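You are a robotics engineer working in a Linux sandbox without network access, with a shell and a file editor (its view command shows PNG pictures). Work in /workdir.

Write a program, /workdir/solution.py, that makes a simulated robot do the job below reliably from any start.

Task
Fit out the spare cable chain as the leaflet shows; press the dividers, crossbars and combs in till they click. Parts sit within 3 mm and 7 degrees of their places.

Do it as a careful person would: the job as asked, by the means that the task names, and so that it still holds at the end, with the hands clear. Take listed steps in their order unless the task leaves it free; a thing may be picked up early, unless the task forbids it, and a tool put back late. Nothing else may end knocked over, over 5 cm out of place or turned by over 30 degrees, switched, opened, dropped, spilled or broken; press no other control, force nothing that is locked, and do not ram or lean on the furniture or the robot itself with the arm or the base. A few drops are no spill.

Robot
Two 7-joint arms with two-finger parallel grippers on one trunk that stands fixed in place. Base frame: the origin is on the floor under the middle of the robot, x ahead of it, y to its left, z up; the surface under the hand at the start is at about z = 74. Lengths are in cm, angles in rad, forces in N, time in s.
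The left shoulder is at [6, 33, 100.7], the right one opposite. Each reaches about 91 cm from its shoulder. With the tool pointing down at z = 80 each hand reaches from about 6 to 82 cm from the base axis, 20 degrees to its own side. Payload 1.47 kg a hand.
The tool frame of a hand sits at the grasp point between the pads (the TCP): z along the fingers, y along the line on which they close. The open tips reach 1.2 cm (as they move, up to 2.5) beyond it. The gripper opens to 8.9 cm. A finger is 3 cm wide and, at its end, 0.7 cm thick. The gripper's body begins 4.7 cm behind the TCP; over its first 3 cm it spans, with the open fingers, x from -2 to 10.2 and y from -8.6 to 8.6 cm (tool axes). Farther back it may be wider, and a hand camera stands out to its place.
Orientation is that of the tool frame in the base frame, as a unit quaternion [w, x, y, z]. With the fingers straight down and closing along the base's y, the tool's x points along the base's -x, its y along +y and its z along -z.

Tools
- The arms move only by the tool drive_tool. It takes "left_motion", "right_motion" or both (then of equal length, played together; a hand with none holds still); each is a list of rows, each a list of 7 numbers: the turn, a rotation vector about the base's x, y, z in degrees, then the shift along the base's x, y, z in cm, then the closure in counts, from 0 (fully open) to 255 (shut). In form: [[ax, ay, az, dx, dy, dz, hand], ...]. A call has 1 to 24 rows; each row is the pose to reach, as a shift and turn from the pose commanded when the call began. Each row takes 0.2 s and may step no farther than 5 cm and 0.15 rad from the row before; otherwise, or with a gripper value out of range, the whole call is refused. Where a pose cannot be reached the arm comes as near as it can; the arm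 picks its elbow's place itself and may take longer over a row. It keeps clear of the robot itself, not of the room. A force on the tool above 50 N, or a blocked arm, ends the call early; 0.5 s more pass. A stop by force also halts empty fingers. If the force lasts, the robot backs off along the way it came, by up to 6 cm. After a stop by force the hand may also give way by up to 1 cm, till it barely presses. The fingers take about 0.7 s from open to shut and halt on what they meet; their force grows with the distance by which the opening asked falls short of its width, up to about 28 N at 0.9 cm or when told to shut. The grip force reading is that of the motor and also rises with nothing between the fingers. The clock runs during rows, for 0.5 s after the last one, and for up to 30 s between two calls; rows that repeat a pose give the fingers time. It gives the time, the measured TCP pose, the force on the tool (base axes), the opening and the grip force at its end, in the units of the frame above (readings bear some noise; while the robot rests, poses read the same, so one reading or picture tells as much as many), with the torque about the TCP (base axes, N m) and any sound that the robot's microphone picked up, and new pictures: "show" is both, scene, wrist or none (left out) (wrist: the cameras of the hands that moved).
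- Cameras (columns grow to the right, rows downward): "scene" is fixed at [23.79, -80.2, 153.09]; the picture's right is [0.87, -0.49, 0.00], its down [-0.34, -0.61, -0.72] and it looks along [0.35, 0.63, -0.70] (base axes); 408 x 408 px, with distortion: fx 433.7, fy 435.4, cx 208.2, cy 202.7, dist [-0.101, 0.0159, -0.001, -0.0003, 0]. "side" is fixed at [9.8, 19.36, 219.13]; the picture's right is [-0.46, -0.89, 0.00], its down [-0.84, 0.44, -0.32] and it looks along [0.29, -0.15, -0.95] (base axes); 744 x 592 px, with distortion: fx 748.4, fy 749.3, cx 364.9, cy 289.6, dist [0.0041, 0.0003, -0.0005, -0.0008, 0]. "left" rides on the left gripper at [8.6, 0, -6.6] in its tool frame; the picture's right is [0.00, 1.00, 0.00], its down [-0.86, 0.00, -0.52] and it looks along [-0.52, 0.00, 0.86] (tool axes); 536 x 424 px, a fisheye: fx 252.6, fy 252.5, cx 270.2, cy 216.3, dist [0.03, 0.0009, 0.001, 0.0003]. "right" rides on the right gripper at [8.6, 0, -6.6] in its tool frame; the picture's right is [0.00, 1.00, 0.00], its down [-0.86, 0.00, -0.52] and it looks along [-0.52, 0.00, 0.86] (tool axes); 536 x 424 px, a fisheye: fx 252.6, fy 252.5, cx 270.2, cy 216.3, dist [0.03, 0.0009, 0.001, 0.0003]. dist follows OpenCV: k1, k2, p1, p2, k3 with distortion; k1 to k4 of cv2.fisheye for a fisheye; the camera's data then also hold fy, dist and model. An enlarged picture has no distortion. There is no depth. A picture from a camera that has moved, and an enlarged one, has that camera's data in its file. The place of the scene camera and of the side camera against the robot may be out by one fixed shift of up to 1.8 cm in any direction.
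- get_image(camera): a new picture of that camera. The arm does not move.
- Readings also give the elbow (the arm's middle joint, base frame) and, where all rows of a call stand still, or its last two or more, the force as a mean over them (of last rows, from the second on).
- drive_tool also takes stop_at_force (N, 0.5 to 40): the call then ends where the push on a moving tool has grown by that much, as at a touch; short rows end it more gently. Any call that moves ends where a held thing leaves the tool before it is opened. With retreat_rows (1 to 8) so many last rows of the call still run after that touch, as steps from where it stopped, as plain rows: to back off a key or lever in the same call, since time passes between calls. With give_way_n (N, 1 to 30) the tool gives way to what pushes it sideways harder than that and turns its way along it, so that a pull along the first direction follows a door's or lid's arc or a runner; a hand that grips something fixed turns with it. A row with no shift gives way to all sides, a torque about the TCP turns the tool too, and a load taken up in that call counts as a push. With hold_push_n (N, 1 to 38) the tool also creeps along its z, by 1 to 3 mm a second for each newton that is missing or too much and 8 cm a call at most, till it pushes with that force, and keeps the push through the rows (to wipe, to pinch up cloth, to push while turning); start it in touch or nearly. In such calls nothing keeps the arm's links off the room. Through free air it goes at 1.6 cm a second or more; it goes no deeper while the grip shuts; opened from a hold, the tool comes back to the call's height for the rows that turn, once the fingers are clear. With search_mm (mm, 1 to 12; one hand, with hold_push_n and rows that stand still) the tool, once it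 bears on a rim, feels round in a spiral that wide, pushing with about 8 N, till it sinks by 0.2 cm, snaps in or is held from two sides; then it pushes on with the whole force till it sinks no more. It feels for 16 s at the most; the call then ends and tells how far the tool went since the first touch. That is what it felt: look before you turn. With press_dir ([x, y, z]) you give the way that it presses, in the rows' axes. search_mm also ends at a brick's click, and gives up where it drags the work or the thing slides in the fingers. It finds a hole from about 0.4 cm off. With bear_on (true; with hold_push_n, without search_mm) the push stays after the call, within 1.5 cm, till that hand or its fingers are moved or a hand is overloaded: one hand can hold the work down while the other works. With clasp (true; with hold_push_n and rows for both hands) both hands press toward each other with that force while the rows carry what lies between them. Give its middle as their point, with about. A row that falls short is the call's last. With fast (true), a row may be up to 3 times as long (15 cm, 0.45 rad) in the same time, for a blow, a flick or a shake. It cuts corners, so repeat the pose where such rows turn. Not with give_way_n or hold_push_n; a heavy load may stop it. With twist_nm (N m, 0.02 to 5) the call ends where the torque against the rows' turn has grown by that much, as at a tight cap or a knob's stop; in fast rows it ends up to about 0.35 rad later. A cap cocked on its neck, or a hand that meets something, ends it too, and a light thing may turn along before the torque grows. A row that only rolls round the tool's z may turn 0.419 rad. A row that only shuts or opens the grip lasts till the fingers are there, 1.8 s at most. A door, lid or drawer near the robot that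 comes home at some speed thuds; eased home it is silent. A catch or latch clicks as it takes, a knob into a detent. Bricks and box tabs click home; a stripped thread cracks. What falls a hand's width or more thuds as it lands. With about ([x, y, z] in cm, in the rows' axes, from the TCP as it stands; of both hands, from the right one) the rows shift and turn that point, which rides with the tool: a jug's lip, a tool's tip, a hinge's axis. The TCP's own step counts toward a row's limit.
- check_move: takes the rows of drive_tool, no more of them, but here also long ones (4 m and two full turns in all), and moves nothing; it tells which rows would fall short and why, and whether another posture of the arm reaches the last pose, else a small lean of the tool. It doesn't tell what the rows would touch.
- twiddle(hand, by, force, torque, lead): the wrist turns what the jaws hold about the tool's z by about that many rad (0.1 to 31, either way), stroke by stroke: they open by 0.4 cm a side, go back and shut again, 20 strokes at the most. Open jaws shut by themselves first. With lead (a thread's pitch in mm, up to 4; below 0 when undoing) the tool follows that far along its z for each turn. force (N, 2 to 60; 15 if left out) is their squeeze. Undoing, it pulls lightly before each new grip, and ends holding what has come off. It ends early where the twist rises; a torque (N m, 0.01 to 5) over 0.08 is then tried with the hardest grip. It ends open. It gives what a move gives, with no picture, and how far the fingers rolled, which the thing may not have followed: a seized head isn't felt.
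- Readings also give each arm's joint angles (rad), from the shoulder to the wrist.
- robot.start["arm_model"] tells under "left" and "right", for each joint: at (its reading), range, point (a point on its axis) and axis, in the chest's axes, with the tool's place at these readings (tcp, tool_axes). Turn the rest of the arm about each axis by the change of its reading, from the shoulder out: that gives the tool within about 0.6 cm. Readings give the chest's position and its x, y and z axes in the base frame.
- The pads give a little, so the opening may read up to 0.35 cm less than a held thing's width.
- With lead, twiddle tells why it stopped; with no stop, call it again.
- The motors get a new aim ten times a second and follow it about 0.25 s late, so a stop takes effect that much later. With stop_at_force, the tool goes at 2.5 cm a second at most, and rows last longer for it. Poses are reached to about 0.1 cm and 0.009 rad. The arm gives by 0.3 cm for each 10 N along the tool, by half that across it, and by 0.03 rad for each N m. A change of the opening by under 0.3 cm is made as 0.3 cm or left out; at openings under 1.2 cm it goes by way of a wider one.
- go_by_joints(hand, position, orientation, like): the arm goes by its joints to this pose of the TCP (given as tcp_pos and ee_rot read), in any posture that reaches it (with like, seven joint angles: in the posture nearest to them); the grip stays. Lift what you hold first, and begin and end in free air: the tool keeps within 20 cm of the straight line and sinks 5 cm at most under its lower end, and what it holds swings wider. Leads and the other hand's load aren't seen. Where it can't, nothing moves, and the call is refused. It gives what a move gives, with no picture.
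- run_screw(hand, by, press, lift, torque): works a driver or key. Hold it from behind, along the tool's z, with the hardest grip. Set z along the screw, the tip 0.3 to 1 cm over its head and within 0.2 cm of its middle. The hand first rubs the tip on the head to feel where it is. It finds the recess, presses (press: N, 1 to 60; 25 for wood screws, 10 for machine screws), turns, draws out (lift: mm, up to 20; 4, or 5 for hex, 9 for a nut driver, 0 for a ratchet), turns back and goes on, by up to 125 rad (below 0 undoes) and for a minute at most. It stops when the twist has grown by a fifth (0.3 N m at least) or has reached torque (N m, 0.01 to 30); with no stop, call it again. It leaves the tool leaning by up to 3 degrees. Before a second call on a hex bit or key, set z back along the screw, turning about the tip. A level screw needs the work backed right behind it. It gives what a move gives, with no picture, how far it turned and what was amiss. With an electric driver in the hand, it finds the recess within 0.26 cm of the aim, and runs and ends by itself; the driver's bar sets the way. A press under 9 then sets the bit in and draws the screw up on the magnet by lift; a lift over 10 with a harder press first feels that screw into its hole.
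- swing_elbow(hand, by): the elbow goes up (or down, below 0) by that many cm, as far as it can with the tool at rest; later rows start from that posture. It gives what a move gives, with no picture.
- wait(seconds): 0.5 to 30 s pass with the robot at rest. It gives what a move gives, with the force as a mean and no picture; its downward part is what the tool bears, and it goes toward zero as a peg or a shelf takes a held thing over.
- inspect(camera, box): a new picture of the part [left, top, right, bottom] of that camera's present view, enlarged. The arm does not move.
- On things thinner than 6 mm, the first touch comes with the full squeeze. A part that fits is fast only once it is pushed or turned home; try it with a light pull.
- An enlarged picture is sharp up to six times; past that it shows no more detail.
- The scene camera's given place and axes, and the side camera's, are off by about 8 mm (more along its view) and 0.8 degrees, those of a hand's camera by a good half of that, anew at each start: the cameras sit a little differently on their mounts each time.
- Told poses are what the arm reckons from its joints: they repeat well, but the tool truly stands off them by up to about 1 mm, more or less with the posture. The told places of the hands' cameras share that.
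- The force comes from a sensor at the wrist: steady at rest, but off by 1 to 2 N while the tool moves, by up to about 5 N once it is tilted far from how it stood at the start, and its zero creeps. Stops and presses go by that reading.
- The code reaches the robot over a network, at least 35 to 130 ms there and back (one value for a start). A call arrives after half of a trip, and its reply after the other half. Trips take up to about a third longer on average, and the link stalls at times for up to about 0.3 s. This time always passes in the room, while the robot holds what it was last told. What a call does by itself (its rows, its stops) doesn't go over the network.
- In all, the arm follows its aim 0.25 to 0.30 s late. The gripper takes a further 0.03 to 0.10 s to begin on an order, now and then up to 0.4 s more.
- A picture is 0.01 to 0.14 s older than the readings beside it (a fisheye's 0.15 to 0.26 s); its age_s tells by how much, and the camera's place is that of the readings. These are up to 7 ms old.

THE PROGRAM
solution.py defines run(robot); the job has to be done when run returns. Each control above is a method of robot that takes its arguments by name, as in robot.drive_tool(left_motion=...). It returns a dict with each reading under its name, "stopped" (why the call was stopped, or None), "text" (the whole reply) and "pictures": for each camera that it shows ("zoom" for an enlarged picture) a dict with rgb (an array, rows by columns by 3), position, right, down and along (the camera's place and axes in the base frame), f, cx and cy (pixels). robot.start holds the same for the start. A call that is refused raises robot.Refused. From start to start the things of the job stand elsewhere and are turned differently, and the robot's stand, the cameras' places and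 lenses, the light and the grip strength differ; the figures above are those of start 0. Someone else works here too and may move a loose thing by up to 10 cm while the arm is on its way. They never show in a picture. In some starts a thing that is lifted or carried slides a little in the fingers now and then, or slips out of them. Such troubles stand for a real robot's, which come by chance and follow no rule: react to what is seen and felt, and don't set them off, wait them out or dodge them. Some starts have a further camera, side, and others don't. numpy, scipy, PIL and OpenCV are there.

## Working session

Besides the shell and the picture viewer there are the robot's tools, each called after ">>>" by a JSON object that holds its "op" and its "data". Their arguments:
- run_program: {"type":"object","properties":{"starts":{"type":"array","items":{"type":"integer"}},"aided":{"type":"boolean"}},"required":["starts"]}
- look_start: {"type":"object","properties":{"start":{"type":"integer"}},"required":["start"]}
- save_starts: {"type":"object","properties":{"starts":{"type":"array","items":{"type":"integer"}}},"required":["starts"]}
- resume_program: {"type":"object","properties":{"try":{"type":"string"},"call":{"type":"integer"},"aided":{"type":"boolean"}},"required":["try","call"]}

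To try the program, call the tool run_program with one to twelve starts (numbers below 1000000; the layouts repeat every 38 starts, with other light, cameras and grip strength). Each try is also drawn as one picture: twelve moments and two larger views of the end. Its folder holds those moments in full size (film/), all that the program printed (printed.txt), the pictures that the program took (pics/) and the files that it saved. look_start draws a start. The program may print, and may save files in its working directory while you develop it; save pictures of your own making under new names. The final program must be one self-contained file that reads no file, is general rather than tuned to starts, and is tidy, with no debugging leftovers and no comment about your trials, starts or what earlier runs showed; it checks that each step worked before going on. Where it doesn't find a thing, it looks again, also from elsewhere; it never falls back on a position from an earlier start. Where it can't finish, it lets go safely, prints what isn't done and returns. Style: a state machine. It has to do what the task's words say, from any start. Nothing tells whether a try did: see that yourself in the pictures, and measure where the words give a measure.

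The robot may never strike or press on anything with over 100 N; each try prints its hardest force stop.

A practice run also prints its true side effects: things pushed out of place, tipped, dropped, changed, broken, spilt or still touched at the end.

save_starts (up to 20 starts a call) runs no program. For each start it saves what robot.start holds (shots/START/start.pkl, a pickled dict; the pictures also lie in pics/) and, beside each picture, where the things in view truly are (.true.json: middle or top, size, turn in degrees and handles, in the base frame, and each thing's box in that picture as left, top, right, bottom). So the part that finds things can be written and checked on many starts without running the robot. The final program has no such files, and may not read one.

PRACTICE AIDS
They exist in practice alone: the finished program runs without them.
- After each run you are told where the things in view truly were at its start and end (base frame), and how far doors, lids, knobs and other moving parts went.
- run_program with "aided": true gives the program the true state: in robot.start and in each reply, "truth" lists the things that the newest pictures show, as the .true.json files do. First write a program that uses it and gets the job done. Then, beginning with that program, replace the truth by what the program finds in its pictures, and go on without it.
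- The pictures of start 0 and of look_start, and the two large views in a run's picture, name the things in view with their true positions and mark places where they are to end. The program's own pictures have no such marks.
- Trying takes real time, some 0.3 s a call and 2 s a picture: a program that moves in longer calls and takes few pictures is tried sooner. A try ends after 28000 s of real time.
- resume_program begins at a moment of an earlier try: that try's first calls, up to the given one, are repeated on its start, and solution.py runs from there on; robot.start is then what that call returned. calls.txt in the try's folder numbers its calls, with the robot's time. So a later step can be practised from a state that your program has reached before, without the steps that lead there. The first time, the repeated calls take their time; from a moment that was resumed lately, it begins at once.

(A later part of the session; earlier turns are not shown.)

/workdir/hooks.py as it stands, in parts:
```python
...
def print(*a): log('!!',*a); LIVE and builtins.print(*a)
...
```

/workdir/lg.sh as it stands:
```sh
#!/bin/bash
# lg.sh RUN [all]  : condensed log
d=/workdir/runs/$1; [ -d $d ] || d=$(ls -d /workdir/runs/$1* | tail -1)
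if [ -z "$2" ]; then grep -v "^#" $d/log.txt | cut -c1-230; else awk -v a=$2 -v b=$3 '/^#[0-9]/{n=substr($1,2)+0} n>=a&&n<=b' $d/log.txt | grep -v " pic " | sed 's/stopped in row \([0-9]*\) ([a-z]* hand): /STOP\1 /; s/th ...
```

>>> {"op": "run_program", "data": {"starts": [145,146,147,148,149,150,151,152,153,154,155,156]}}

```text
start 145: the program ran to its end; ended at 979 s after 774 calls; force stops 0; side effects: none; picture: runs/049_start145/film.png
truly, at the start (base frame, cm): chain shelf middle [72.1, -19.8, 76.1], turned -91.0 degrees; chain shelf middle [72.1, -26.4, 76.1], turned -91.0 degrees; chain divider middle [43.5, 13.3, 74.4], turned -178.0 degrees; chain divider middle [58.1, -34.6, 74.4], turned -147.0 degrees; chain divider middle [48.4, -21.3, 74.4], turned 141.0 degrees; chain divider middle [59.5, 8.7, 75.5], turned -1.0 degrees; chain crossbar middle [91.7, 41.6, 74.7], turned 49.0 degrees; chain crossbar middle [70.9, 32.8, 74.7], turned 124.0 degrees; chain crossbar middle [42.8, 47.2, 74.7], turned 58.0 degrees; chain crossbar middle [39.0, 23.1, 74.7], turned 26.0 degrees; chain crossbar middle [66.9, 51.1, 74.7], turned 151.0 degrees; tie comb middle [56.1, 37.6, 74.6], turned 28.0 degrees; tie comb middle [34.3, 5.0, 74.6], turned -91.0 degrees; divider holder middle [65.3, -23.0, 74.9], turned -91.0 degrees; comb holder middle [71.0, 10.0, 74.8], turned -90.0 degrees
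truly, at the end (base frame, cm): chain shelf middle [56.5, 16.2, 77.4], turned 90.0 degrees; chain shelf middle [56.5, 3.8, 77.4], turned -90.0 degrees; chain divider middle [58.3, 3.8, 76.8], turned -90.0 degrees; chain divider middle [54.7, 3.8, 76.8], turned 90.0 degrees; chain divider middle [54.7, 16.2, 76.8], turned 90.0 degrees; chain divider middle [58.3, 16.2, 76.8], turned -90.0 degrees; chain crossbar middle [56.5, 3.8, 79.1], turned -90.0 degrees; chain crossbar middle [56.5, 16.2, 79.1], turned 90.0 degrees; chain crossbar middle [56.5, 22.4, 79.1], turned 90.0 degrees; chain crossbar middle [56.5, -2.4, 79.1], turned 90.0 degrees; chain crossbar middle [56.5, 10.0, 79.1], turned 90.0 degrees; tie comb middle [56.5, -8.7, 76.5], turned -90.0 degrees; tie comb middle [56.5, 28.7, 76.5], turned -90.0 degrees; divider holder middle [65.3, -23.0, 74.9], turned -91.0 degrees

start 146: the program ran to its end; ended at 1026 s after 792 calls; force stops 0; side effects: none; picture: runs/049_start146/film.png
truly, at the start (base frame, cm): chain shelf middle [73.9, -33.6, 76.1], turned -101.0 degrees; chain shelf middle [72.7, -40.1, 76.1], turned -101.0 degrees; chain divider middle [45.5, -29.0, 74.4], turned 170.0 degrees; chain divider middle [74.5, -20.8, 74.4], turned 176.0 degrees; chain divider middle [29.7, -7.2, 74.4], turned -72.0 degrees; chain divider middle [59.0, -19.2, 75.6], turned 76.0 degrees; chain crossbar middle [61.4, 27.3, 74.7], turned -138.0 degrees; chain crossbar middle [84.1, 30.5, 74.7], turned -63.0 degrees; chain crossbar middle [45.8, 22.8, 74.7], turned -43.0 degrees; chain crossbar middle [80.4, 40.5, 74.7], turned -61.0 degrees; chain crossbar middle [49.0, 38.7, 74.7], turned 144.0 degrees; tie comb middle [38.9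, 4.3, 74.6], turned -29.0 degrees; tie comb middle [70.3, 24.4, 74.6], turned -9.0 degrees
truly, at the end (base frame, cm): chain shelf middle [56.6, -6.2, 77.4], turned 90.0 degrees; chain shelf middle [56.5, 6.2, 77.4], turned -90.0 degrees; chain divider middle [54.7, -6.2, 76.8], turned -90.0 degrees; chain divider middle [58.3, -6.2, 76.8], turned -90.0 degrees; chain divider middle [54.7, 6.2, 76.8], turned -90.0 degrees; chain divider middle [58.3, 6.2, 76.8], turned -90.0 degrees; chain crossbar middle [56.5, 6.2, 79.1], turned -90.0 degrees; chain crossbar middle [56.5, -6.2, 79.1], turned -90.0 degrees; chain crossbar middle [56.5, 12.4, 79.1], turned -90.0 degrees; chain crossbar middle [56.5, -12.4, 79.1], turned -90.0 degrees; chain crossbar middle [56.5, 0.0, 79.1], turned 90.0 degrees; tie comb middle [56.5, 18.7, 76.5], turned -90.0 degrees; tie comb middle [56.5, -18.7, 76.5], turned -90.0 degrees; divider holder middle [66.6, -35.5, 74.9], turned -101.0 degrees
pick: the jaws shut to 0.0 cm on the crossbar, not to 2.2

start 147: the program ran to its end; ended at 1251 s after 936 calls; force stops 0; side effects: none; picture: runs/049_start147/film.png
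truly, at the start (base frame, cm): chain shelf middle [69.9, -22.9, 76.1], turned -82.0 degrees; chain shelf middle [70.9, -29.4, 76.1], turned -82.0 degrees; chain divider middle [80.7, -24.3, 74.4], turned -65.0 degrees; chain divider middle [64.0, -0.7, 75.6], turned -47.0 degrees; chain divider middle [74.5, -37.9, 74.4], turned 154.0 degrees; chain divider middle [51.8, -33.0, 75.2], turned 67.0 degrees; chain crossbar middle [44.8, 10.0, 74.7], turned -119.0 degrees; chain crossbar middle [46.9, 29.3, 74.7], turned 18.0 degrees; chain crossbar middle [59.8, 37.0, 74.7], turned 0.0 degrees; chain crossbar middle [66.4, 37.0, 74.7], turned -26.0 degrees; chain crossbar middle [75.3, 37.4, 74.7], turned 14.0 degrees; tie comb middle [85.0, 36.2, 74.6], turned 175.0 degrees; tie comb middle [63.8, 10.3, 75.8], turned 14.0 degrees; divider holder middle [63.7, -27.2, 74.9], turned -82.0 degrees
truly, at the end (base frame, cm): chain shelf middle [61.5, -1.2, 77.4], turned 90.0 degrees; chain shelf middle [61.5, 11.2, 77.4], turned 90.0 degrees; chain divider middle [63.3, -1.2, 76.8], turned 90.0 degrees; chain divider middle [63.3, 11.2, 76.8], turned -90.0 degrees; chain divider middle [59.7, -1.2, 76.8], turned -90.0 degrees; chain divider middle [59.7, 11.2, 76.8], turned -90.0 degrees; chain crossbar middle [61.5, -7.4, 79.1], turned -90.0 degrees; chain crossbar middle [61.5, 5.0, 79.1], turned 90.0 degrees; chain crossbar middle [61.5, 11.2, 79.1], turned -90.0 degrees; chain crossbar middle [61.5, -1.2, 79.1], turned -90.0 degrees; chain crossbar middle [61.5, 17.4, 79.1], turned 90.0 degrees; tie comb middle [61.5, -13.7, 76.5], turned 90.0 degrees; tie comb middle [61.5, 23.7, 76.5], turned 90.0 degrees; divider holder middle [63.7, -27.2, 74.9], turned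 -82.0 degrees
pick: the jaws shut to 0.0 cm on the crossbar, not to 2.2

start 148: the program ran to its end; ended at 1207 s after 909 calls; force stops 0; side effects: none; picture: runs/049_start148/film.png
truly, at the start (base frame, cm): chain shelf middle [77.4, -12.0, 76.1], turned -89.0 degrees; chain shelf middle [77.5, -18.6, 76.1], turned -89.0 degrees; chain divider middle [70.5, 13.3, 74.6], turned -158.0 degrees; chain divider middle [62.1, -33.3, 74.4], turned -171.0 degrees; chain divider middle [50.5, -28.2, 74.4], turned 39.0 degrees; chain divider middle [58.5, 3.9, 75.5], turned -10.0 degrees; chain crossbar middle [42.4, 40.8, 74.7], turned -72.0 degrees; chain crossbar middle [55.3, 47.9, 74.7], turned -46.0 degrees; chain crossbar middle [46.8, 59.4, 74.7], turned -102.0 degrees; chain crossbar middle [43.0, 23.0, 74.7], turned -99.0 degrees; chain crossbar middle [71.1, 57.9, 74.7], turned 136.0 degrees; tie comb middle [89.1, 43.9, 74.6], turned 91.0 degrees; tie comb middle [46.7, 12.2, 74.6], turned 25.0 degrees
truly, at the end (base frame, cm): chain shelf middle [61.5, 21.2, 77.4], turned -90.0 degrees; chain shelf middle [61.5, 8.8, 77.4], turned -90.0 degrees; chain divider middle [59.7, 8.8, 76.8], turned -90.0 degrees; chain divider middle [59.7, 21.2, 76.8], turned -90.0 degrees; chain divider middle [63.3, 8.8, 76.8], turned 90.0 degrees; chain divider middle [63.3, 21.2, 76.8], turned -90.0 degrees; chain crossbar middle [61.5, 2.6, 79.1], turned -90.0 degrees; chain crossbar middle [61.5, 27.4, 79.1], turned -90.0 degrees; chain crossbar middle [61.5, 21.2, 79.1], turned -90.0 degrees; chain crossbar middle [61.5, 15.0, 79.1], turned -90.0 degrees; chain crossbar middle [61.5, 8.8, 79.1], turned 90.0 degrees; tie comb middle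 [61.5, 33.7, 76.5], turned 90.0 degrees; tie comb middle [61.5, -3.7, 76.5], turned 90.0 degrees

start 149: the program ran to its end; ended at 1080 s after 855 calls; force stops 0; side effects: none; picture: runs/049_start149/film.png
truly, at the start (base frame, cm): chain shelf middle [73.0, -24.5, 76.1], turned -86.0 degrees; chain shelf middle [73.5, -31.1, 76.1], turned -86.0 degrees; chain divider middle [50.5, -41.1, 74.4], turned -42.0 degrees; chain divider middle [53.9, -29.2, 74.4], turned -22.0 degrees; chain divider middle [58.4, -41.0, 74.4], turned -118.0 degrees; chain divider middle [51.5, -7.2, 74.4], turned -78.0 degrees; chain crossbar middle [53.5, 32.8, 74.7], turned -88.0 degrees; chain crossbar middle [40.5, 15.2, 74.7], turned -97.0 degrees; chain crossbar middle [53.5, 47.8, 74.7], turned -174.0 degrees; chain crossbar middle [68.5, 38.5, 74.7], turned 178.0 degrees; chain crossbar middle [76.1, 35.0, 74.7], turned 176.0 degrees; tie comb middle [71.4, 11.6, 74.6], turned -4.0 degrees; tie comb middle [62.9, -14.7, 75.8], turned -70.0 degrees; divider holder middle [66.5, -28.3, 74.9], turned -86.0 degrees
truly, at the end (base frame, cm): chain shelf middle [61.5, -1.2, 77.4], turned 90.0 degrees; chain shelf middle [61.5, 11.2, 77.4], turned 90.0 degrees; chain divider middle [63.3, 11.2, 76.8], turned -90.0 degrees; chain divider middle [63.3, -1.2, 76.8], turned 90.0 degrees; chain divider middle [59.7, 11.2, 76.8], turned 90.0 degrees; chain divider middle [59.7, -1.2, 76.8], turned -90.0 degrees; chain crossbar middle [61.5, 11.2, 79.1], turned -90.0 degrees; chain crossbar middle [61.5, 5.0, 79.1], turned -90.0 degrees; chain crossbar middle [61.5, 17.4, 79.1], turned 90.0 degrees; chain crossbar middle [61.5, -7.4, 79.1], turned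 -90.0 degrees; chain crossbar middle [61.5, -1.2, 79.1], turned 90.0 degrees; tie comb middle [61.5, -13.7, 76.5], turned 89.0 degrees; tie comb middle [61.5, 23.7, 76.5], turned 90.0 degrees; divider holder middle [66.5, -28.3, 74.9], turned -86.0 degrees
insert: the left hand has lost what it held
pick: the jaws shut to 1.2 cm on the shelf, not to 2.4

start 150: the program ran to its end; ended at 1142 s after 846 calls; force stops 0; side effects: none; picture: runs/049_start150/film.png
truly, at the start (base frame, cm): chain shelf middle [59.4, -21.1, 76.1], turned -82.0 degrees; chain shelf middle [60.3, -27.7, 76.1], turned -82.0 degrees; chain divider middle [54.7, 1.6, 75.6], turned -30.0 degrees; chain divider middle [70.8, -16.6, 74.4], turned -80.0 degrees; chain divider middle [57.6, -13.0, 75.6], turned -78.0 degrees; chain divider middle [62.6, -42.4, 74.4], turned -86.0 degrees; chain crossbar middle [40.7, 28.9, 74.7], turned 67.0 degrees; chain crossbar middle [76.7, 19.0, 74.7], turned -7.0 degrees; chain crossbar middle [54.6, 44.3, 74.7], turned -33.0 degrees; chain crossbar middle [64.5, 33.1, 74.7], turned 29.0 degrees; chain crossbar middle [84.9, 33.7, 74.7], turned 25.0 degrees; tie comb middle [42.2, 5.0, 74.6], turned -54.0 degrees; tie comb middle [85.6, -27.9, 74.6], turned -30.0 degrees; divider holder middle [53.1, -25.4, 74.9], turned -82.0 degrees; comb holder middle [71.0, 5.0, 74.8], turned -90.0 degrees
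truly, at the end (base frame, cm): chain shelf middle [56.5, 11.2, 77.4], turned 90.0 degrees; chain shelf middle [56.5, -1.2, 77.4], turned -90.0 degrees; chain divider middle [54.7, -1.2, 76.8], turned -90.0 degrees; chain divider middle [54.7, 11.2, 76.8], turned 90.0 degrees; chain divider middle [58.3, 11.2, 76.8], turned 90.0 degrees; chain divider middle [58.3, -1.2, 76.8], turned -90.0 degrees; chain crossbar middle [56.5, 5.0, 79.1], turned 90.0 degrees; chain crossbar middle [56.5, -1.2, 79.1], turned 90.0 degrees; chain crossbar middle [56.5, 17.4, 79.1], turned -90.0 degrees; chain crossbar middle [56.5, -7.4, 79.1], turned 90.0 degrees; chain crossbar middle [56.5, 11.2, 79.1], turned -90.0 degrees; tie comb middle [56.5, 23.7, 76.5], turned -90.0 degrees; tie comb middle [56.5, -13.7, 76.5], turned 90.0 degrees; divider holder middle [53.1, -25.4, 74.9], turned -82.0 degrees

start 151: the program ran to its end; ended at 1246 s after 950 calls; force stops 0; side effects: none; picture: runs/049_start151/film.png
truly, at the start (base frame, cm): chain shelf middle [69.4, -26.1, 76.1], turned -73.0 degrees; chain shelf middle [71.3, -32.4, 76.1], turned -73.0 degrees; chain divider middle [55.8, -12.4, 75.6], turned -142.0 degrees; chain divider middle [43.9, 7.4, 74.4], turned -166.0 degrees; chain divider middle [34.4, -4.7, 74.4], turned -138.0 degrees; chain divider middle [44.5, -19.3, 74.4], turned -22.0 degrees; chain crossbar middle [44.4, 35.5, 74.7], turned -164.0 degrees; chain crossbar middle [79.1, 28.2, 74.7], turned 7.0 degrees; chain crossbar middle [65.1, 30.8, 74.7], turned 10.0 degrees; chain crossbar middle [36.1, 14.4, 74.7], turned 4.0 degrees; chain crossbar middle [76.0, 43.5, 74.7], turned -23.0 degrees; tie comb middle [49.2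, 25.2, 74.6], turned -87.0 degrees; tie comb middle [55.8, 9.7, 75.8], turned -29.0 degrees; divider holder middle [63.8, -31.2, 74.9], turned -73.0 degrees; comb holder middle [71.0, 0.0, 74.8], turned -90.0 degrees
truly, at the end (base frame, cm): chain shelf middle [56.5, -6.2, 77.4], turned -90.0 degrees; chain shelf middle [56.5, 6.2, 77.4], turned 90.0 degrees; chain divider middle [58.3, -6.2, 76.8], turned -90.0 degrees; chain divider middle [54.7, 6.2, 76.8], turned 90.0 degrees; chain divider middle [58.3, 6.2, 76.8], turned -90.0 degrees; chain divider middle [54.7, -6.2, 76.8], turned -90.0 degrees; chain crossbar middle [56.5, 0.0, 79.1], turned -90.0 degrees; chain crossbar middle [56.5, -6.2, 79.1], turned 90.0 degrees; chain crossbar middle [56.5, -12.4, 79.1], turned 90.0 degrees; chain crossbar middle [56.5, 6.2, 79.1], turned 90.0 degrees; chain crossbar middle [56.5, 12.4, 79.1], turned -90.0 degrees; tie comb middle [56.5, -18.7, 76.5], turned -90.0 degrees; tie comb middle [56.5, 18.7, 76.5], turned -90.0 degrees; divider holder middle [63.8, -31.2, 74.9], turned -73.0 degrees
lay: the left hand has lost what it held
carry: the left arm was stopped: stopped (left hand): the held thing left the tool; the commanded pose is now the measured one
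pick: the left hand has lost what it held

start 152: the program ran to its end; ended at 1418 s after 1050 calls; force stops 0; side effects: none; picture: runs/049_start152/film.png
truly, at the start (base frame, cm): chain shelf middle [73.6, -27.3, 76.1], turned -90.0 degrees; chain shelf middle [73.7, -33.9, 76.1], turned -90.0 degrees; chain divider middle [61.2, -19.3, 75.6], turned 101.0 degrees; chain divider middle [71.5, -49.0, 74.4], turned 37.0 degrees; chain divider middle [43.2, -42.5, 74.4], turned -123.0 degrees; chain divider middle [63.6, -3.2, 75.7], turned -112.0 degrees; chain crossbar middle [62.2, 34.1, 74.7], turned -1.0 degrees; chain crossbar middle [48.9, -1.3, 74.7], turned -27.0 degrees; chain crossbar middle [88.8, 26.5, 74.7], turned -128.0 degrees; chain crossbar middle [35.4, 15.5, 74.7], turned -162.0 degrees; chain crossbar middle [44.0, 35.5, 74.7], turned -7.0 degrees; tie comb middle [71.2, 34.7, 74.6], turned 68.0 degrees; tie comb middle [78.6, 21.8, 74.6], turned 139.0 degrees; divider holder middle [66.9, -30.6, 74.9], turned -90.0 degrees
truly, at the end (base frame, cm): chain shelf middle [61.5, 6.2, 77.4], turned -90.0 degrees; chain shelf middle [61.4, -6.2, 77.4], turned 90.0 degrees; chain divider middle [59.7, 6.2, 76.8], turned -90.0 degrees; chain divider middle [59.7, -6.2, 76.8], turned 90.0 degrees; chain divider middle [63.3, -6.2, 76.8], turned 90.0 degrees; chain divider middle [63.3, 6.2, 76.8], turned 90.0 degrees; chain crossbar middle [61.5, 6.2, 79.1], turned -90.0 degrees; chain crossbar middle [61.5, -6.2, 79.1], turned -90.0 degrees; chain crossbar middle [61.5, -12.4, 79.1], turned -90.0 degrees; chain crossbar middle [61.5, 0.0, 79.1], turned -90.0 degrees; chain crossbar middle [61.5, 12.4, 79.1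], turned -90.0 degrees; tie comb middle [61.5, 18.7, 76.5], turned 90.0 degrees; tie comb middle [61.5, -18.7, 76.5], turned 90.0 degrees; divider holder middle [66.9, -30.6, 74.9], turned -90.0 degrees
hand_over: the right arm was stopped: stopped (right hand): the held thing left the tool; the commanded pose is now the measured one

start 153: the program ran to its end; ended at 1065 s after 821 calls; force stops 0; side effects: none; picture: runs/049_start153/film.png
truly, at the start (base frame, cm): chain shelf middle [65.0, -27.2, 76.1], turned -106.0 degrees; chain shelf middle [63.2, -33.5, 76.1], turned -106.0 degrees; chain divider middle [40.1, -19.1, 74.4], turned 155.0 degrees; chain divider middle [73.8, -19.6, 74.4], turned 6.0 degrees; chain divider middle [55.5, -9.2, 75.4], turned 157.0 degrees; chain divider middle [40.3, -6.4, 74.4], turned -29.0 degrees; chain crossbar middle [50.1, 45.1, 74.7], turned 78.0 degrees; chain crossbar middle [40.4, 23.9, 74.7], turned 30.0 degrees; chain crossbar middle [64.9, 36.2, 74.7], turned -19.0 degrees; chain crossbar middle [73.3, 43.0, 74.7], turned -14.0 degrees; chain crossbar middle [52.3, 32.7, 74.7], turned 169.0 degrees; tie comb middle [74.4, 25.9, 74.6], turned -179.0 degrees; tie comb middle [53.9, 5.5, 75.8], turned -170.0 degrees; divider holder middle [57.6, -28.5, 74.9], turned -106.0 degrees
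truly, at the end (base frame, cm): chain shelf middle [56.6, 11.2, 77.4], turned 90.0 degrees; chain shelf middle [56.5, -1.2, 77.4], turned -90.0 degrees; chain divider middle [58.3, 11.2, 76.8], turned -90.0 degrees; chain divider middle [58.3, -1.2, 76.8], turned -90.0 degrees; chain divider middle [54.7, -1.2, 76.8], turned -90.0 degrees; chain divider middle [54.7, 11.2, 76.8], turned 90.0 degrees; chain crossbar middle [56.5, -7.4, 79.1], turned 90.0 degrees; chain crossbar middle [56.5, -1.2, 79.1], turned 90.0 degrees; chain crossbar middle [56.5, 5.0, 79.1], turned -90.0 degrees; chain crossbar middle [56.5, 17.4, 79.1], turned -90.0 degrees; chain crossbar middle [56.5, 11.2, 79.1], turned 90.0 degrees; tie comb middle [56.5, 23.7, 76.5], turned 90.0 degrees; tie comb middle [56.5, -13.7, 76.5], turned -90.0 degrees; divider holder middle [57.6, -28.5, 74.9], turned -106.0 degrees

start 154: the program ran to its end; ended at 1288 s after 969 calls; force stops 0; side effects: none; picture: runs/049_start154/film.png
truly, at the start (base frame, cm): chain shelf middle [67.3, -14.4, 76.1], turned -76.0 degrees; chain shelf middle [68.9, -20.8, 76.1], turned -76.0 degrees; chain divider middle [81.3, -25.6, 74.4], turned 67.0 degrees; chain divider middle [80.0, -7.3, 74.4], turned 10.0 degrees; chain divider middle [70.1, -26.4, 75.0], turned 22.0 degrees; chain divider middle [58.3, 1.5, 75.6], turned -169.0 degrees; chain crossbar middle [53.4, 43.5, 74.7], turned 99.0 degrees; chain crossbar middle [58.0, 57.3, 74.7], turned 7.0 degrees; chain crossbar middle [38.5, 26.1, 74.7], turned 111.0 degrees; chain crossbar middle [66.2, 55.3, 74.7], turned -30.0 degrees; chain crossbar middle [76.5, 47.8, 74.7], turned 174.0 degrees; tie comb middle [37.5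, 23.6, 75.9], turned 112.0 degrees; tie comb middle [62.5, 19.1, 75.8], turned -46.0 degrees; divider holder middle [61.5, -19.2, 74.9], turned -76.0 degrees
truly, at the end (base frame, cm): chain shelf middle [61.5, 8.8, 77.4], turned -90.0 degrees; chain shelf middle [61.4, 21.2, 77.4], turned -90.0 degrees; chain divider middle [63.3, 8.8, 76.8], turned -90.0 degrees; chain divider middle [59.7, 21.2, 76.8], turned 90.0 degrees; chain divider middle [59.7, 8.8, 76.8], turned -90.0 degrees; chain divider middle [63.3, 21.2, 76.8], turned -90.0 degrees; chain crossbar middle [61.5, 15.0, 79.1], turned 90.0 degrees; chain crossbar middle [61.5, 27.4, 79.1], turned -90.0 degrees; chain crossbar middle [61.5, 21.2, 79.1], turned 90.0 degrees; chain crossbar middle [61.5, 8.8, 79.1], turned -90.0 degrees; chain crossbar middle [61.5, 2.6, 79.1], turned 90.0 degrees; tie comb middle [61.5, -3.7, 76.5], turned -90.0 degrees; tie comb middle [61.5, 33.7, 76.5], turned 90.0 degrees; divider holder middle [61.5, -19.2, 74.9], turned -76.0 degrees
pick: the fingers met something on their way to the divider
pick: the jaws shut to 0.0 cm on the divider, not to 0.9
pick: the right hand has lost what it held

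start 155: the program ran to its end; ended at 1124 s after 903 calls; force stops 0; side effects: none; picture: runs/049_start155/film.png
truly, at the start (base frame, cm): chain shelf middle [66.8, -19.2, 76.1], turned -90.0 degrees; chain shelf middle [66.8, -25.8, 76.1], turned -90.0 degrees; chain divider middle [65.3, -34.5, 74.4], turned 151.0 degrees; chain divider middle [55.0, -38.3, 74.4], turned 121.0 degrees; chain divider middle [73.6, -9.0, 74.4], turned -68.0 degrees; chain divider middle [43.3, -17.4, 74.4], turned -5.0 degrees; chain crossbar middle [47.3, 48.5, 74.7], turned 7.0 degrees; chain crossbar middle [69.5, 34.7, 74.7], turned -166.0 degrees; chain crossbar middle [52.6, 43.3, 74.7], turned 179.0 degrees; chain crossbar middle [83.8, 31.8, 74.7], turned 3.0 degrees; chain crossbar middle [82.6, 42.0, 74.7], turned -103.0 degrees; tie comb middle [34.2, 26.7, 74.6], turned 147.0 degrees; tie comb middle [56.5, 5.3, 75.8], turned -4.0 degrees; comb holder middle [71.0, 10.0, 74.8], turned -90.0 degrees; divider holder middle [60.0, -22.5, 74.9], turned -90.0 degrees
truly, at the end (base frame, cm): chain shelf middle [56.4, 16.2, 77.4], turned -90.0 degrees; chain shelf middle [56.6, 3.8, 77.4], turned 90.0 degrees; chain divider middle [54.7, 3.8, 76.8], turned -90.0 degrees; chain divider middle [58.3, 3.8, 76.8], turned 90.0 degrees; chain divider middle [58.3, 16.2, 76.8], turned 90.0 degrees; chain divider middle [54.7, 16.2, 76.8], turned 90.0 degrees; chain crossbar middle [56.5, 3.8, 79.1], turned -90.0 degrees; chain crossbar middle [56.5, 22.4, 79.1], turned -90.0 degrees; chain crossbar middle [56.5, 16.2, 79.1], turned 90.0 degrees; chain crossbar middle [56.5, 10.0, 79.1], turned 90.0 degrees; chain crossbar middle [56.5,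 -2.4, 79.1], turned 90.0 degrees; tie comb middle [56.5, -8.7, 76.5], turned 90.0 degrees; tie comb middle [56.5, 28.7, 76.5], turned 90.0 degrees; divider holder middle [60.0, -22.5, 74.9], turned -90.0 degrees
pick: the left arm fell 0.5 cm and 0 degrees short
pick: the right hand has lost what it held
pick: the right hand has lost what it held

start 156: the program ran to its end; ended at 1095 s after 827 calls; force stops 0; side effects: none; picture: runs/049_start156/film.png
truly, at the start (base frame, cm): chain shelf middle [63.3, -23.4, 76.1], turned -92.0 degrees; chain shelf middle [63.1, -30.0, 76.1], turned -92.0 degrees; chain divider middle [67.2, -34.9, 75.1], turned -84.0 degrees; chain divider middle [56.2, -37.4, 74.4], turned -74.0 degrees; chain divider middle [72.8, -25.8, 74.4], turned 127.0 degrees; chain divider middle [62.9, -19.3, 75.5], turned -38.0 degrees; chain crossbar middle [37.6, 34.9, 74.7], turned 102.0 degrees; chain crossbar middle [39.1, 20.6, 74.7], turned -67.0 degrees; chain crossbar middle [87.4, 30.6, 74.7], turned -19.0 degrees; chain crossbar middle [69.9, 31.2, 74.7], turned -145.0 degrees; chain crossbar middle [69.6, 44.0, 74.7], turned 13.0 degrees; tie comb middle [54.1, 37.7, 74.6], turned 4.0 degrees; tie comb middle [42.8, 5.5, 74.6], turned -62.0 degrees; divider holder middle [56.4, -26.5, 74.9], turned -92.0 degrees; comb holder middle [71.0, 5.0, 74.8], turned -90.0 degrees
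truly, at the end (base frame, cm): chain shelf middle [56.5, 11.2, 77.4], turned 90.0 degrees; chain shelf middle [56.5, -1.2, 77.4], turned -90.0 degrees; chain divider middle [54.7, 11.2, 76.8], turned 90.0 degrees; chain divider middle [58.3, -1.2, 76.8], turned 90.0 degrees; chain divider middle [58.3, 11.2, 76.8], turned 90.0 degrees; chain divider middle [54.7, -1.2, 76.8], turned 90.0 degrees; chain crossbar middle [56.5, 17.4, 79.1], turned 90.0 degrees; chain crossbar middle [56.5, 5.0, 79.1], turned -90.0 degrees; chain crossbar middle [56.5, -7.4, 79.1], turned -90.0 degrees; chain crossbar middle [56.5, 11.2, 79.1], turned -90.0 degrees; chain crossbar middle [56.5, -1.2, 79.1], turned 90.0 degrees; tie comb middle [56.5, -13.7, 76.5], turned -90.0 degrees; tie comb middle [56.5, 23.7, 76.5], turned -90.0 degrees; divider holder middle [56.4, -26.5, 74.9], turned -92.0 degrees
pick: the jaws shut to 0.0 cm on the divider, not to 2.6
```

```bash
cd /workdir && cp solution.py old/solution_049dev.py && cp -r src old/src_049 && for d in runs/049_*; do echo $d $(tail -1 $d/log.txt); done; python t45.py 'runs/049_*' | tail -15; cat mont.py; ls runs/049_start145/film | tail -4
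```

```text
runs/049_start145 END cpu 107 calls 774 pics 163 clicks 11
runs/049_start146 END cpu 110 calls 791 pics 165 clicks 11
runs/049_start147 END cpu 156 calls 936 pics 187 clicks 11
runs/049_start148 END cpu 153 calls 908 pics 185 clicks 11
runs/049_start149 END cpu 112 calls 854 pics 177 clicks 11
runs/049_start150 END cpu 119 calls 846 pics 173 clicks 11
runs/049_start151 END cpu 152 calls 949 pics 193 clicks 11
runs/049_start152 END cpu 177 calls 1050 pics 205 clicks 11
runs/049_start153 END cpu 135 calls 821 pics 171 clicks 11
runs/049_start154 END cpu 169 calls 969 pics 191 clicks 11
runs/049_start155 END cpu 154 calls 903 pics 183 clicks 11
runs/049_start156 END cpu 114 calls 826 pics 171 clicks 11
049_145 [88.5 10.5 74.1] 3.9 #625 drive l - (4.4 3.9) | 3.9 #627 drive l - (3.9 4.5) | 4.4 #624 drive l - (8.7 4.4)
049_146 [91.5 -0.9 74.1] 2.4 #595 drive l - (3.5 2.6) | 2.6 #597 drive l - (2.6 3.3) | 3.3 #598 drive l - (3.3 6.6)
049_147 [93.7  4.3 74. ] 2.2 #850 drive l - (2.4 2.2) | 2.3 #852 drive l - (2.3 7.4) | 2.4 #849 drive l - (4.9 2.4)
049_148 [94.2 14.  74. ] 3.5 #836 drive l - (4.0 3.5) | 3.5 #838 drive l - (3.5 4.0) | 4.0 #839 drive l - (4.0 5.1)
049_149 [92.1 -5.7 73.9] 4.0 #357 drive r - (5.6 4.0) | 4.0 #359 drive r - (4.0 6.2) | 4.3 #417 drive r - (4.3 6.1)
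049_150 [90.3  4.5 74. ] -0.2 #658 drive l - (1.1 -0.2) | -0.2 #660 drive l - (-0.2 2.0) | 1.0 #614 drive l - (2.4 1.0)
049_151 [91.6 -8.  74. ] 
049_152 [95.3 -1.9 74. ] 2.6 #807 go_by l L (2.9 13.3)
049_153 [88.4 -0.5 74. ] 1.1 #285 drive r - (3.0 1.1) | 1.1 #287 drive r - (1.1 3.6) | 3.0 #284 drive r - (6.4 3.0)
049_154 [93.9 15.6 74. ] 0.1 #256 drive r - (0.4 0.1) | 0.1 #257 drive r - (0.1 2.7) | 0.4 #255 drive r - (2.3 0.4)
049_155 [91.2  2.5 74.1] 2.0 #555 drive l - (2.2 2.0) | 2.1 #557 drive l - (2.1 6.7) | 2.2 #554 drive l - (3.9 2.2)
049_156 [88.4  0.7 74. ] 1.5 #496 drive l - (1.5 3.3) | 1.5 #493 drive l - (2.8 1.5) | 1.7 #176 drive r - (2.7 1.7)
import cv2,numpy as np,sys
def mont(files,out,cols,size=None):
    ims=[]
    for f in files:
        im=cv2.imread(f) if isinstance(f,str) else f
        if size: im=cv2.resize(im,size,interpolation=cv2.INTER_AREA)
        ims.append(im)
    h=max(i.shape[0] for i in ims);w=max(i.shape[1] for i in ims)
    rows=(len(ims)+cols-1)//cols
    M=np.zeros((rows*h,cols*w,3),np.uint8)
    for k,i in enumerate(ims):
        M[k//cols*h:k//cols*h+i.shape[0],k%cols*w:k%cols*w+i.shape[1]]=i
    cv2.imwrite(out,M)
if __name__=='__main__':
    mont(sys.argv[3:],sys.argv[1],int(sys.argv[2]))
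08_593s.png
09_734s.png
10_858s.png
11_979s.png
```

```bash
cd /workdir && python mont.py v/a.png 4 $(for d in runs/049_*; do ls $d/film/11_*; done) && python -c "
import cv2; print(cv2.imread('v/a.png').shape)"; cat t45.py; grep -n "STAND\|def leeway" -A3 src/*.py | head -60
```

```text
(1200, 2560, 3)
# closest approach to the leaflet on all moves
exec(open('rp.py').read())
for d in sorted(glob.glob(sys.argv[1])):
    r=os.path.basename(d).replace('start',''); TP=[(n,t,{k:v for k,v in x.items() if k!='pictures'}) for n,t,x in tape(r) if not isinstance(x,str)]
    fs=sorted(glob.glob(d+'/st/*.pkl'),key=os.path.getmtime); S=[(int(os.path.basename(f)[:4]),f) for f in fs]
    q={}; cur=None; out=[]; L=None
    for n,t,x in TP:
        f=[f for m,f in S if m<n][-1]
        if f!=cur: cur=f; job=load_state(f,None); L=L or next((t for t in job.world.things if t.kind.name=='leaflet'),None)
        for arm in job.arms:
            k=arm.hand+'_joint angles'
            if k not in x: continue
            new=np.array(x[k]); old=q.get(arm.hand,new); q[arm.hand]=new
            if np.abs(new-old).max()<.02: continue
            P=arm.joints.forward(np.linspace(old,new,60 if t=='go_by_joints' else 4))[0]
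            pts=np.vstack([fingers(5.0).corners,PALM.skin(2.0)]+([apply(arm.hold,arm.load.shape.corners)] if arm.load else []))
            out.append((n,t,arm.hand,bool(arm.load),apply(P,pts).astype(np.float32)))
    res=[]
    for n,t,h,l,p in out:
        dd_=L.shape.distance(apply(inverse(L.T),p.reshape(-1,3))).reshape(len(p),-1).min(1)
        res.append((dd_.min(),n,t[:5],h[0],l,dd_[0],dd_[-1]))
    res.sort()
    builtins.print(r,L.place.round(1),' | '.join('%.1f #%d %s %s %s (%.1f %.1f)'%(a[0],a[1],a[2],a[3],'L' if a[4] else '-',a[5],a[6]) for a in res[:3] if a[0]<5),flush=True)
src/c_models.py:94:STAND = Shape([LEAFLET.corners])    # the leaflet with the props behind it
src/c_models.py-95-
src/c_models.py-96-OPEN = 8.89         # the gripper's widest opening
src/c_models.py-97-PER_COUNT = 0.035   # and how much it closes for each count
--
src/e_world.py:173:    def leeway(self, points):
src/e_world.py-174-        """For each row of points, how far they keep from the leaflet's stand, which a mere brush would upset."""
src/e_world.py-175-        least = np.full(len(points), np.inf)
src/e_world.py-176-        for stand in self.of(FIXTURES[0]):
src/e_world.py:177:            least = STAND.distance(apply(inverse(stand.T), points.reshape(-1, 3))).reshape(points.shape[:2]).min(1)
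src/e_world.py-178-        return least
src/e_world.py-179-
src/e_world.py-180-    def best_views(self, views, shape, T, scale, count, skip=None, slack=1.5):
```

View /workdir/v/a.png

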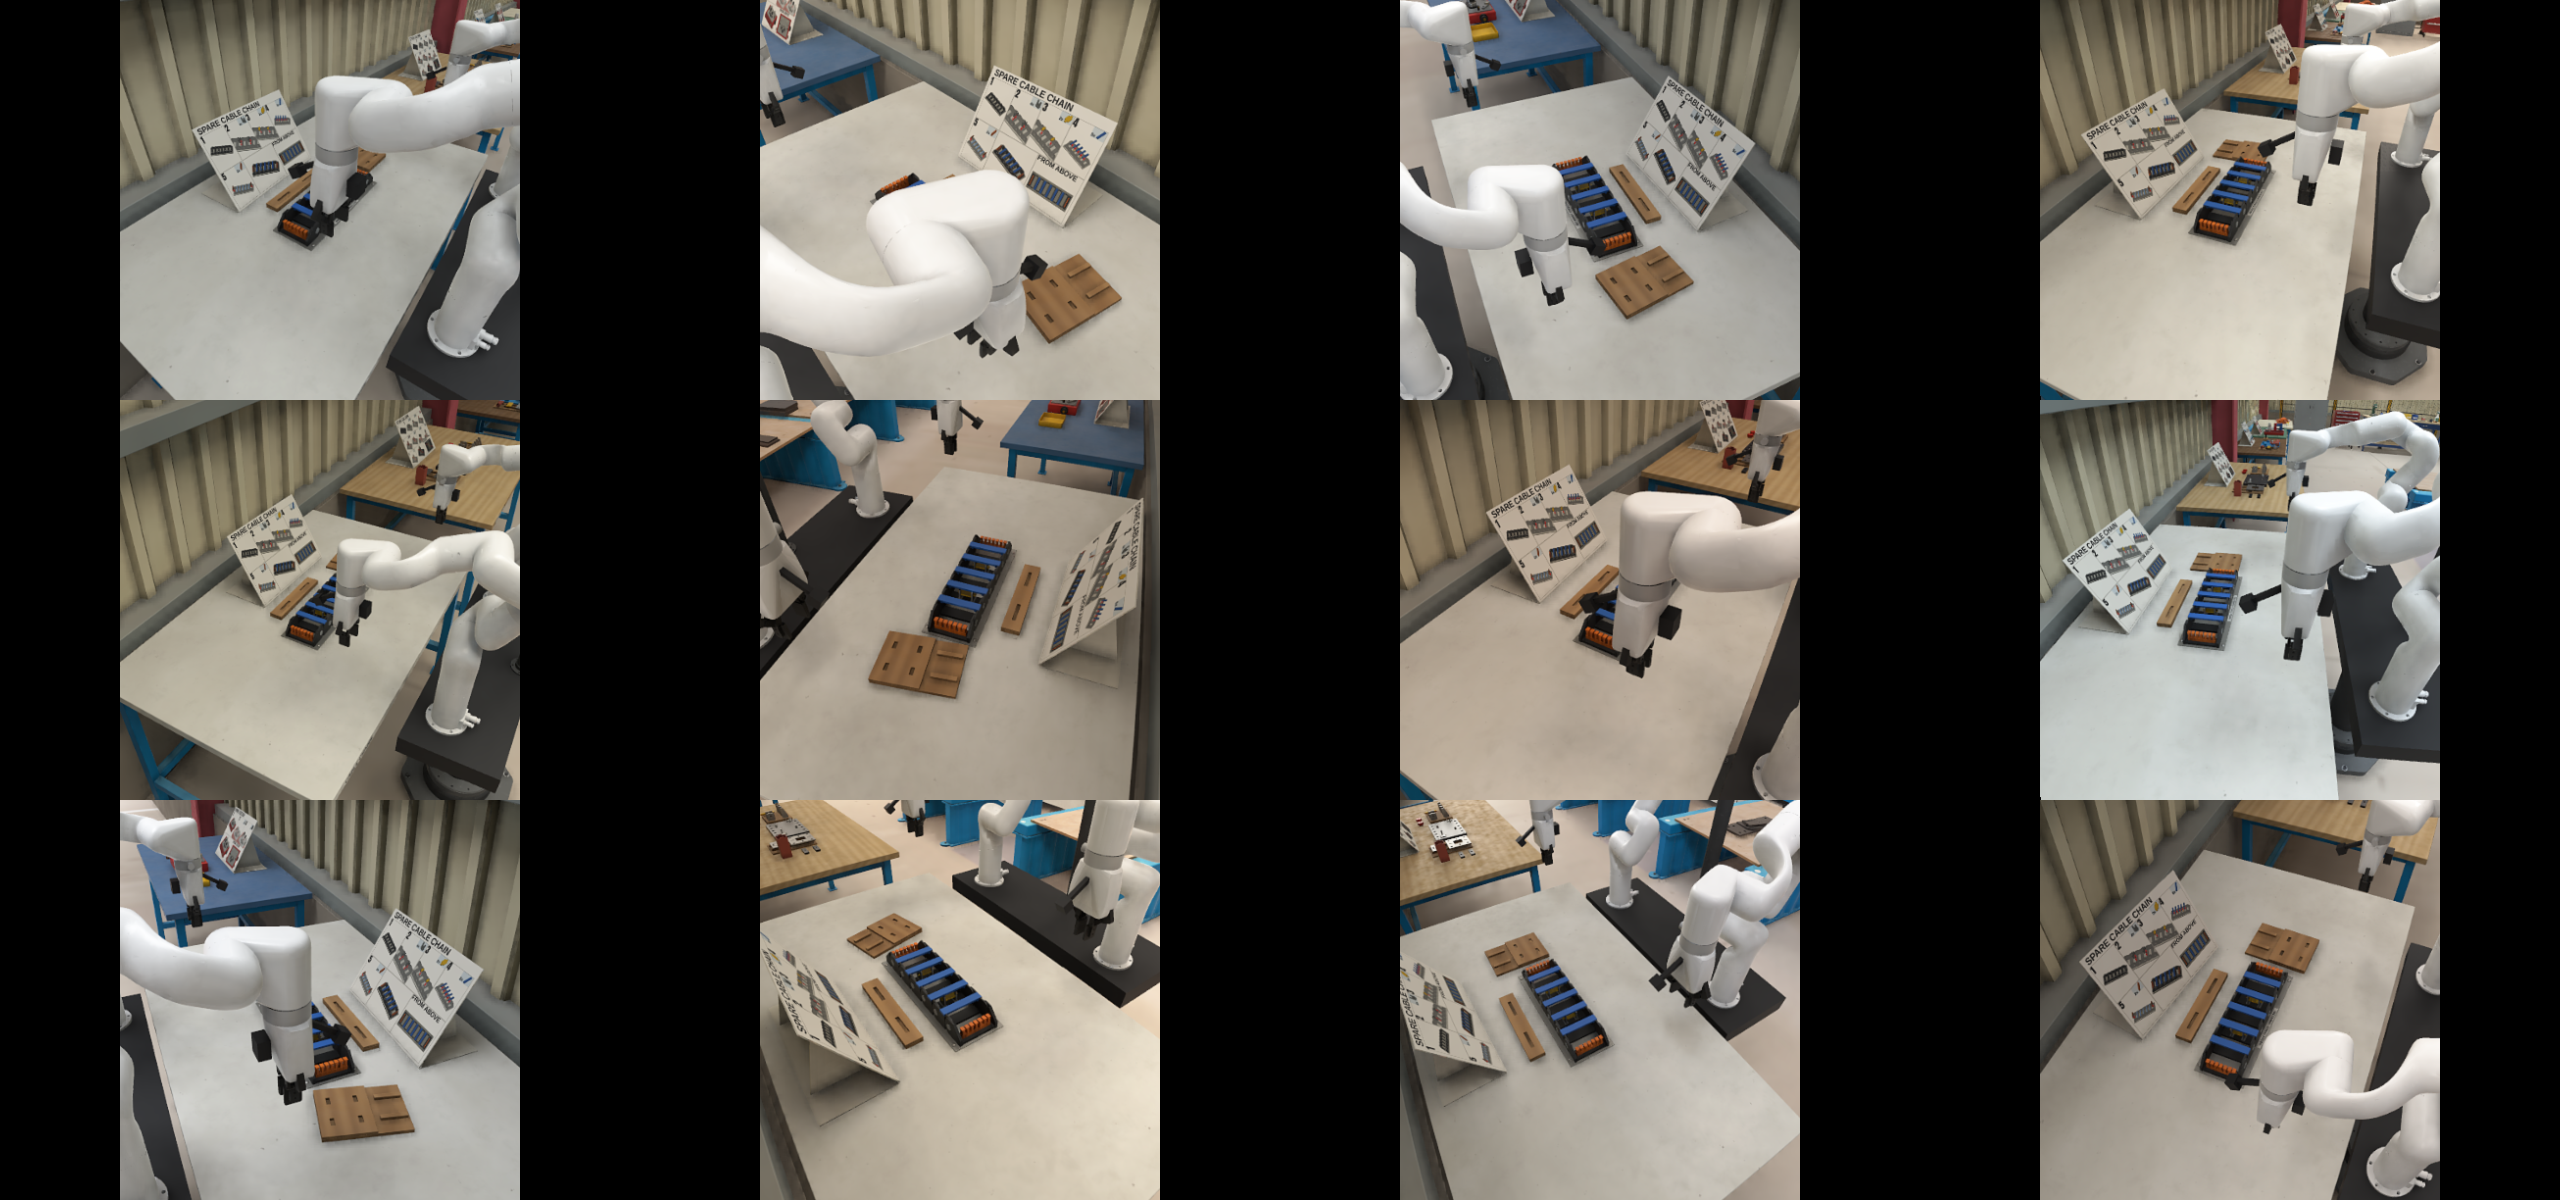

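```bash
cd /workdir && ./lg.sh runs/049_start150 650 668 | cut -c1-200; echo; ./lg.sh runs/049_start154 248 262 | cut -c1-200; sed -n 80,133p src/c_models.py
```

```text
DIVIDER = Shape(divider_solids(), 0.1, 0.05)
COMB = Shape(comb_solids(), 0.15, 0.05)
CROSSBAR = Shape(crossbar_solids(), 0.15, 0.06)
SHELF = Shape(shelf_solids(), 0.1, 0.04, alike=(np.eye(4), HALF_TURN, turn(X, 180), turn(Y, 180)))
CHAIN_FLOOR = Shape(chain_floor(), 0.2, 0.03)
CHAIN_WALLS = Shape(chain_walls())
DIVIDER_HOLDER = Shape(divider_holder_solids(), 0.3, 0.03)
COMB_HOLDER = Shape([box(27, 5, (0, 1.0)),
                     *slab((-13.5, 13.5), (-2.5, 2.5), (1.0, 1.7), spans((-7, 7), 6.2), spans([0], 1.05))], 0.3, 0.03)
FINGER_TIP = Shape([prism(rounded(1.47, -0.12, -3.86, 0.29, True), 1, (0, 0.2)),
                    prism(rounded(1.59, 0, -3.99, 0.38, False), 1, (0.2, 0.7))])
LEAFLET = Shape([box(19.3, 42, (0, 0.4)),
                 prism([(-9.65, 0.4), (9.25, 26.5), (9.65, 26.2), (-9.1, 0.4)], 1, (-21, 21))], 0.5)
STAND = Shape([LEAFLET.corners])    # the leaflet with the props behind it

OPEN = 8.89         # the gripper's widest opening
PER_COUNT = 0.035   # and how much it closes for each count
MOUNT = frame([-0.517, 0, 0.856], [-0.856, 0, -0.517], [8.6, 0, -6.6])      # of a hand's camera, as built
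PALM = Shape([box(4.6, 10.4, (-8, -4.6)), prism([(-2.3, -5), (2.3, -5), (3.7, -15), (-3.7, -15)], 1, (-5.2, 5.2)),
              box((-5.6, 0), 3.4, (-12, -8.3)),
              np.vstack([apply(MOUNT, box(3.2, 3.2, (-3.0, 0.1))), box((2, 4), 3.2, (-15, -11))]),
              prism(5 * np.c_[np.cos(np.arange(8) * np.pi / 4), np.sin(np.arange(8) * np.pi / 4)], 2, (-30, -15))])


def tip_of(opening):
    """How far the finger tips reach beyond the TCP."""
    return np.sqrt(30.25 - (opening / 2 - 0.9) ** 2) - 2.984


@lru_cache(maxsize=32)
def finger_tips(opening):
    side = shift(0, opening / 2, tip_of(opening))
    lean = turn(Y, -0.14)
    return Shape.joined([(FINGER_TIP, lean @ side), (FINGER_TIP, lean @ HALF_TURN @ side)], 0.08)


@lru_cache(maxsize=64)
def fingers(opening):
    """Both fingers with their links."""
    y, z = opening / 2, tip_of(opening)
    knee = np.array([5.35, -3.9]) + opening * np.array([0.365, -0.3])
    links = [(y + 0.5, z - 3.9), (y + 1.7, z - 3.9), knee + [0, 0.5], knee - [0, 0.9], (5.2, -10), (1.4, -7.5)]
    side = [box(3.18, (y, y + 0.7), (z - 4, z - 0.38)),
            prism(rounded(1.59, z, z - 0.5, 0.38, False), 1, (y, y + 0.7)),
            box(1.58, (y + 0.7, y + 1.39), (z - 4, z - 1.14)),
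            box(2.9, (y + 0.5, y + 1.7), (z - 5.1, z - 3.9)),
            prism([(y + 0.5, z - 4.5), (y + 1.7, z - 4.5), (2.6, -7.5), (1.4, -7.5)], 0, (-1.8, 1.8)),
            prism(links, 0, (-0.8, 0.8))]
    return Shape(side + [apply(HALF_TURN, solid) for solid in side])


def gripper(T, opening):
    return [(fingers(round(opening, 1)), T), (PALM, T)]ls: cannot access '/workdir/runs/runs/049_start150*': No such file or directory
awk: fatal: cannot open file `/log.txt' for reading: No such file or directory
ls: cannot access '/workdir/runs/runs/049_start154*': No such file or directory
awk: fatal: cannot open file `/log.txt' for reading: No such file or directory
```

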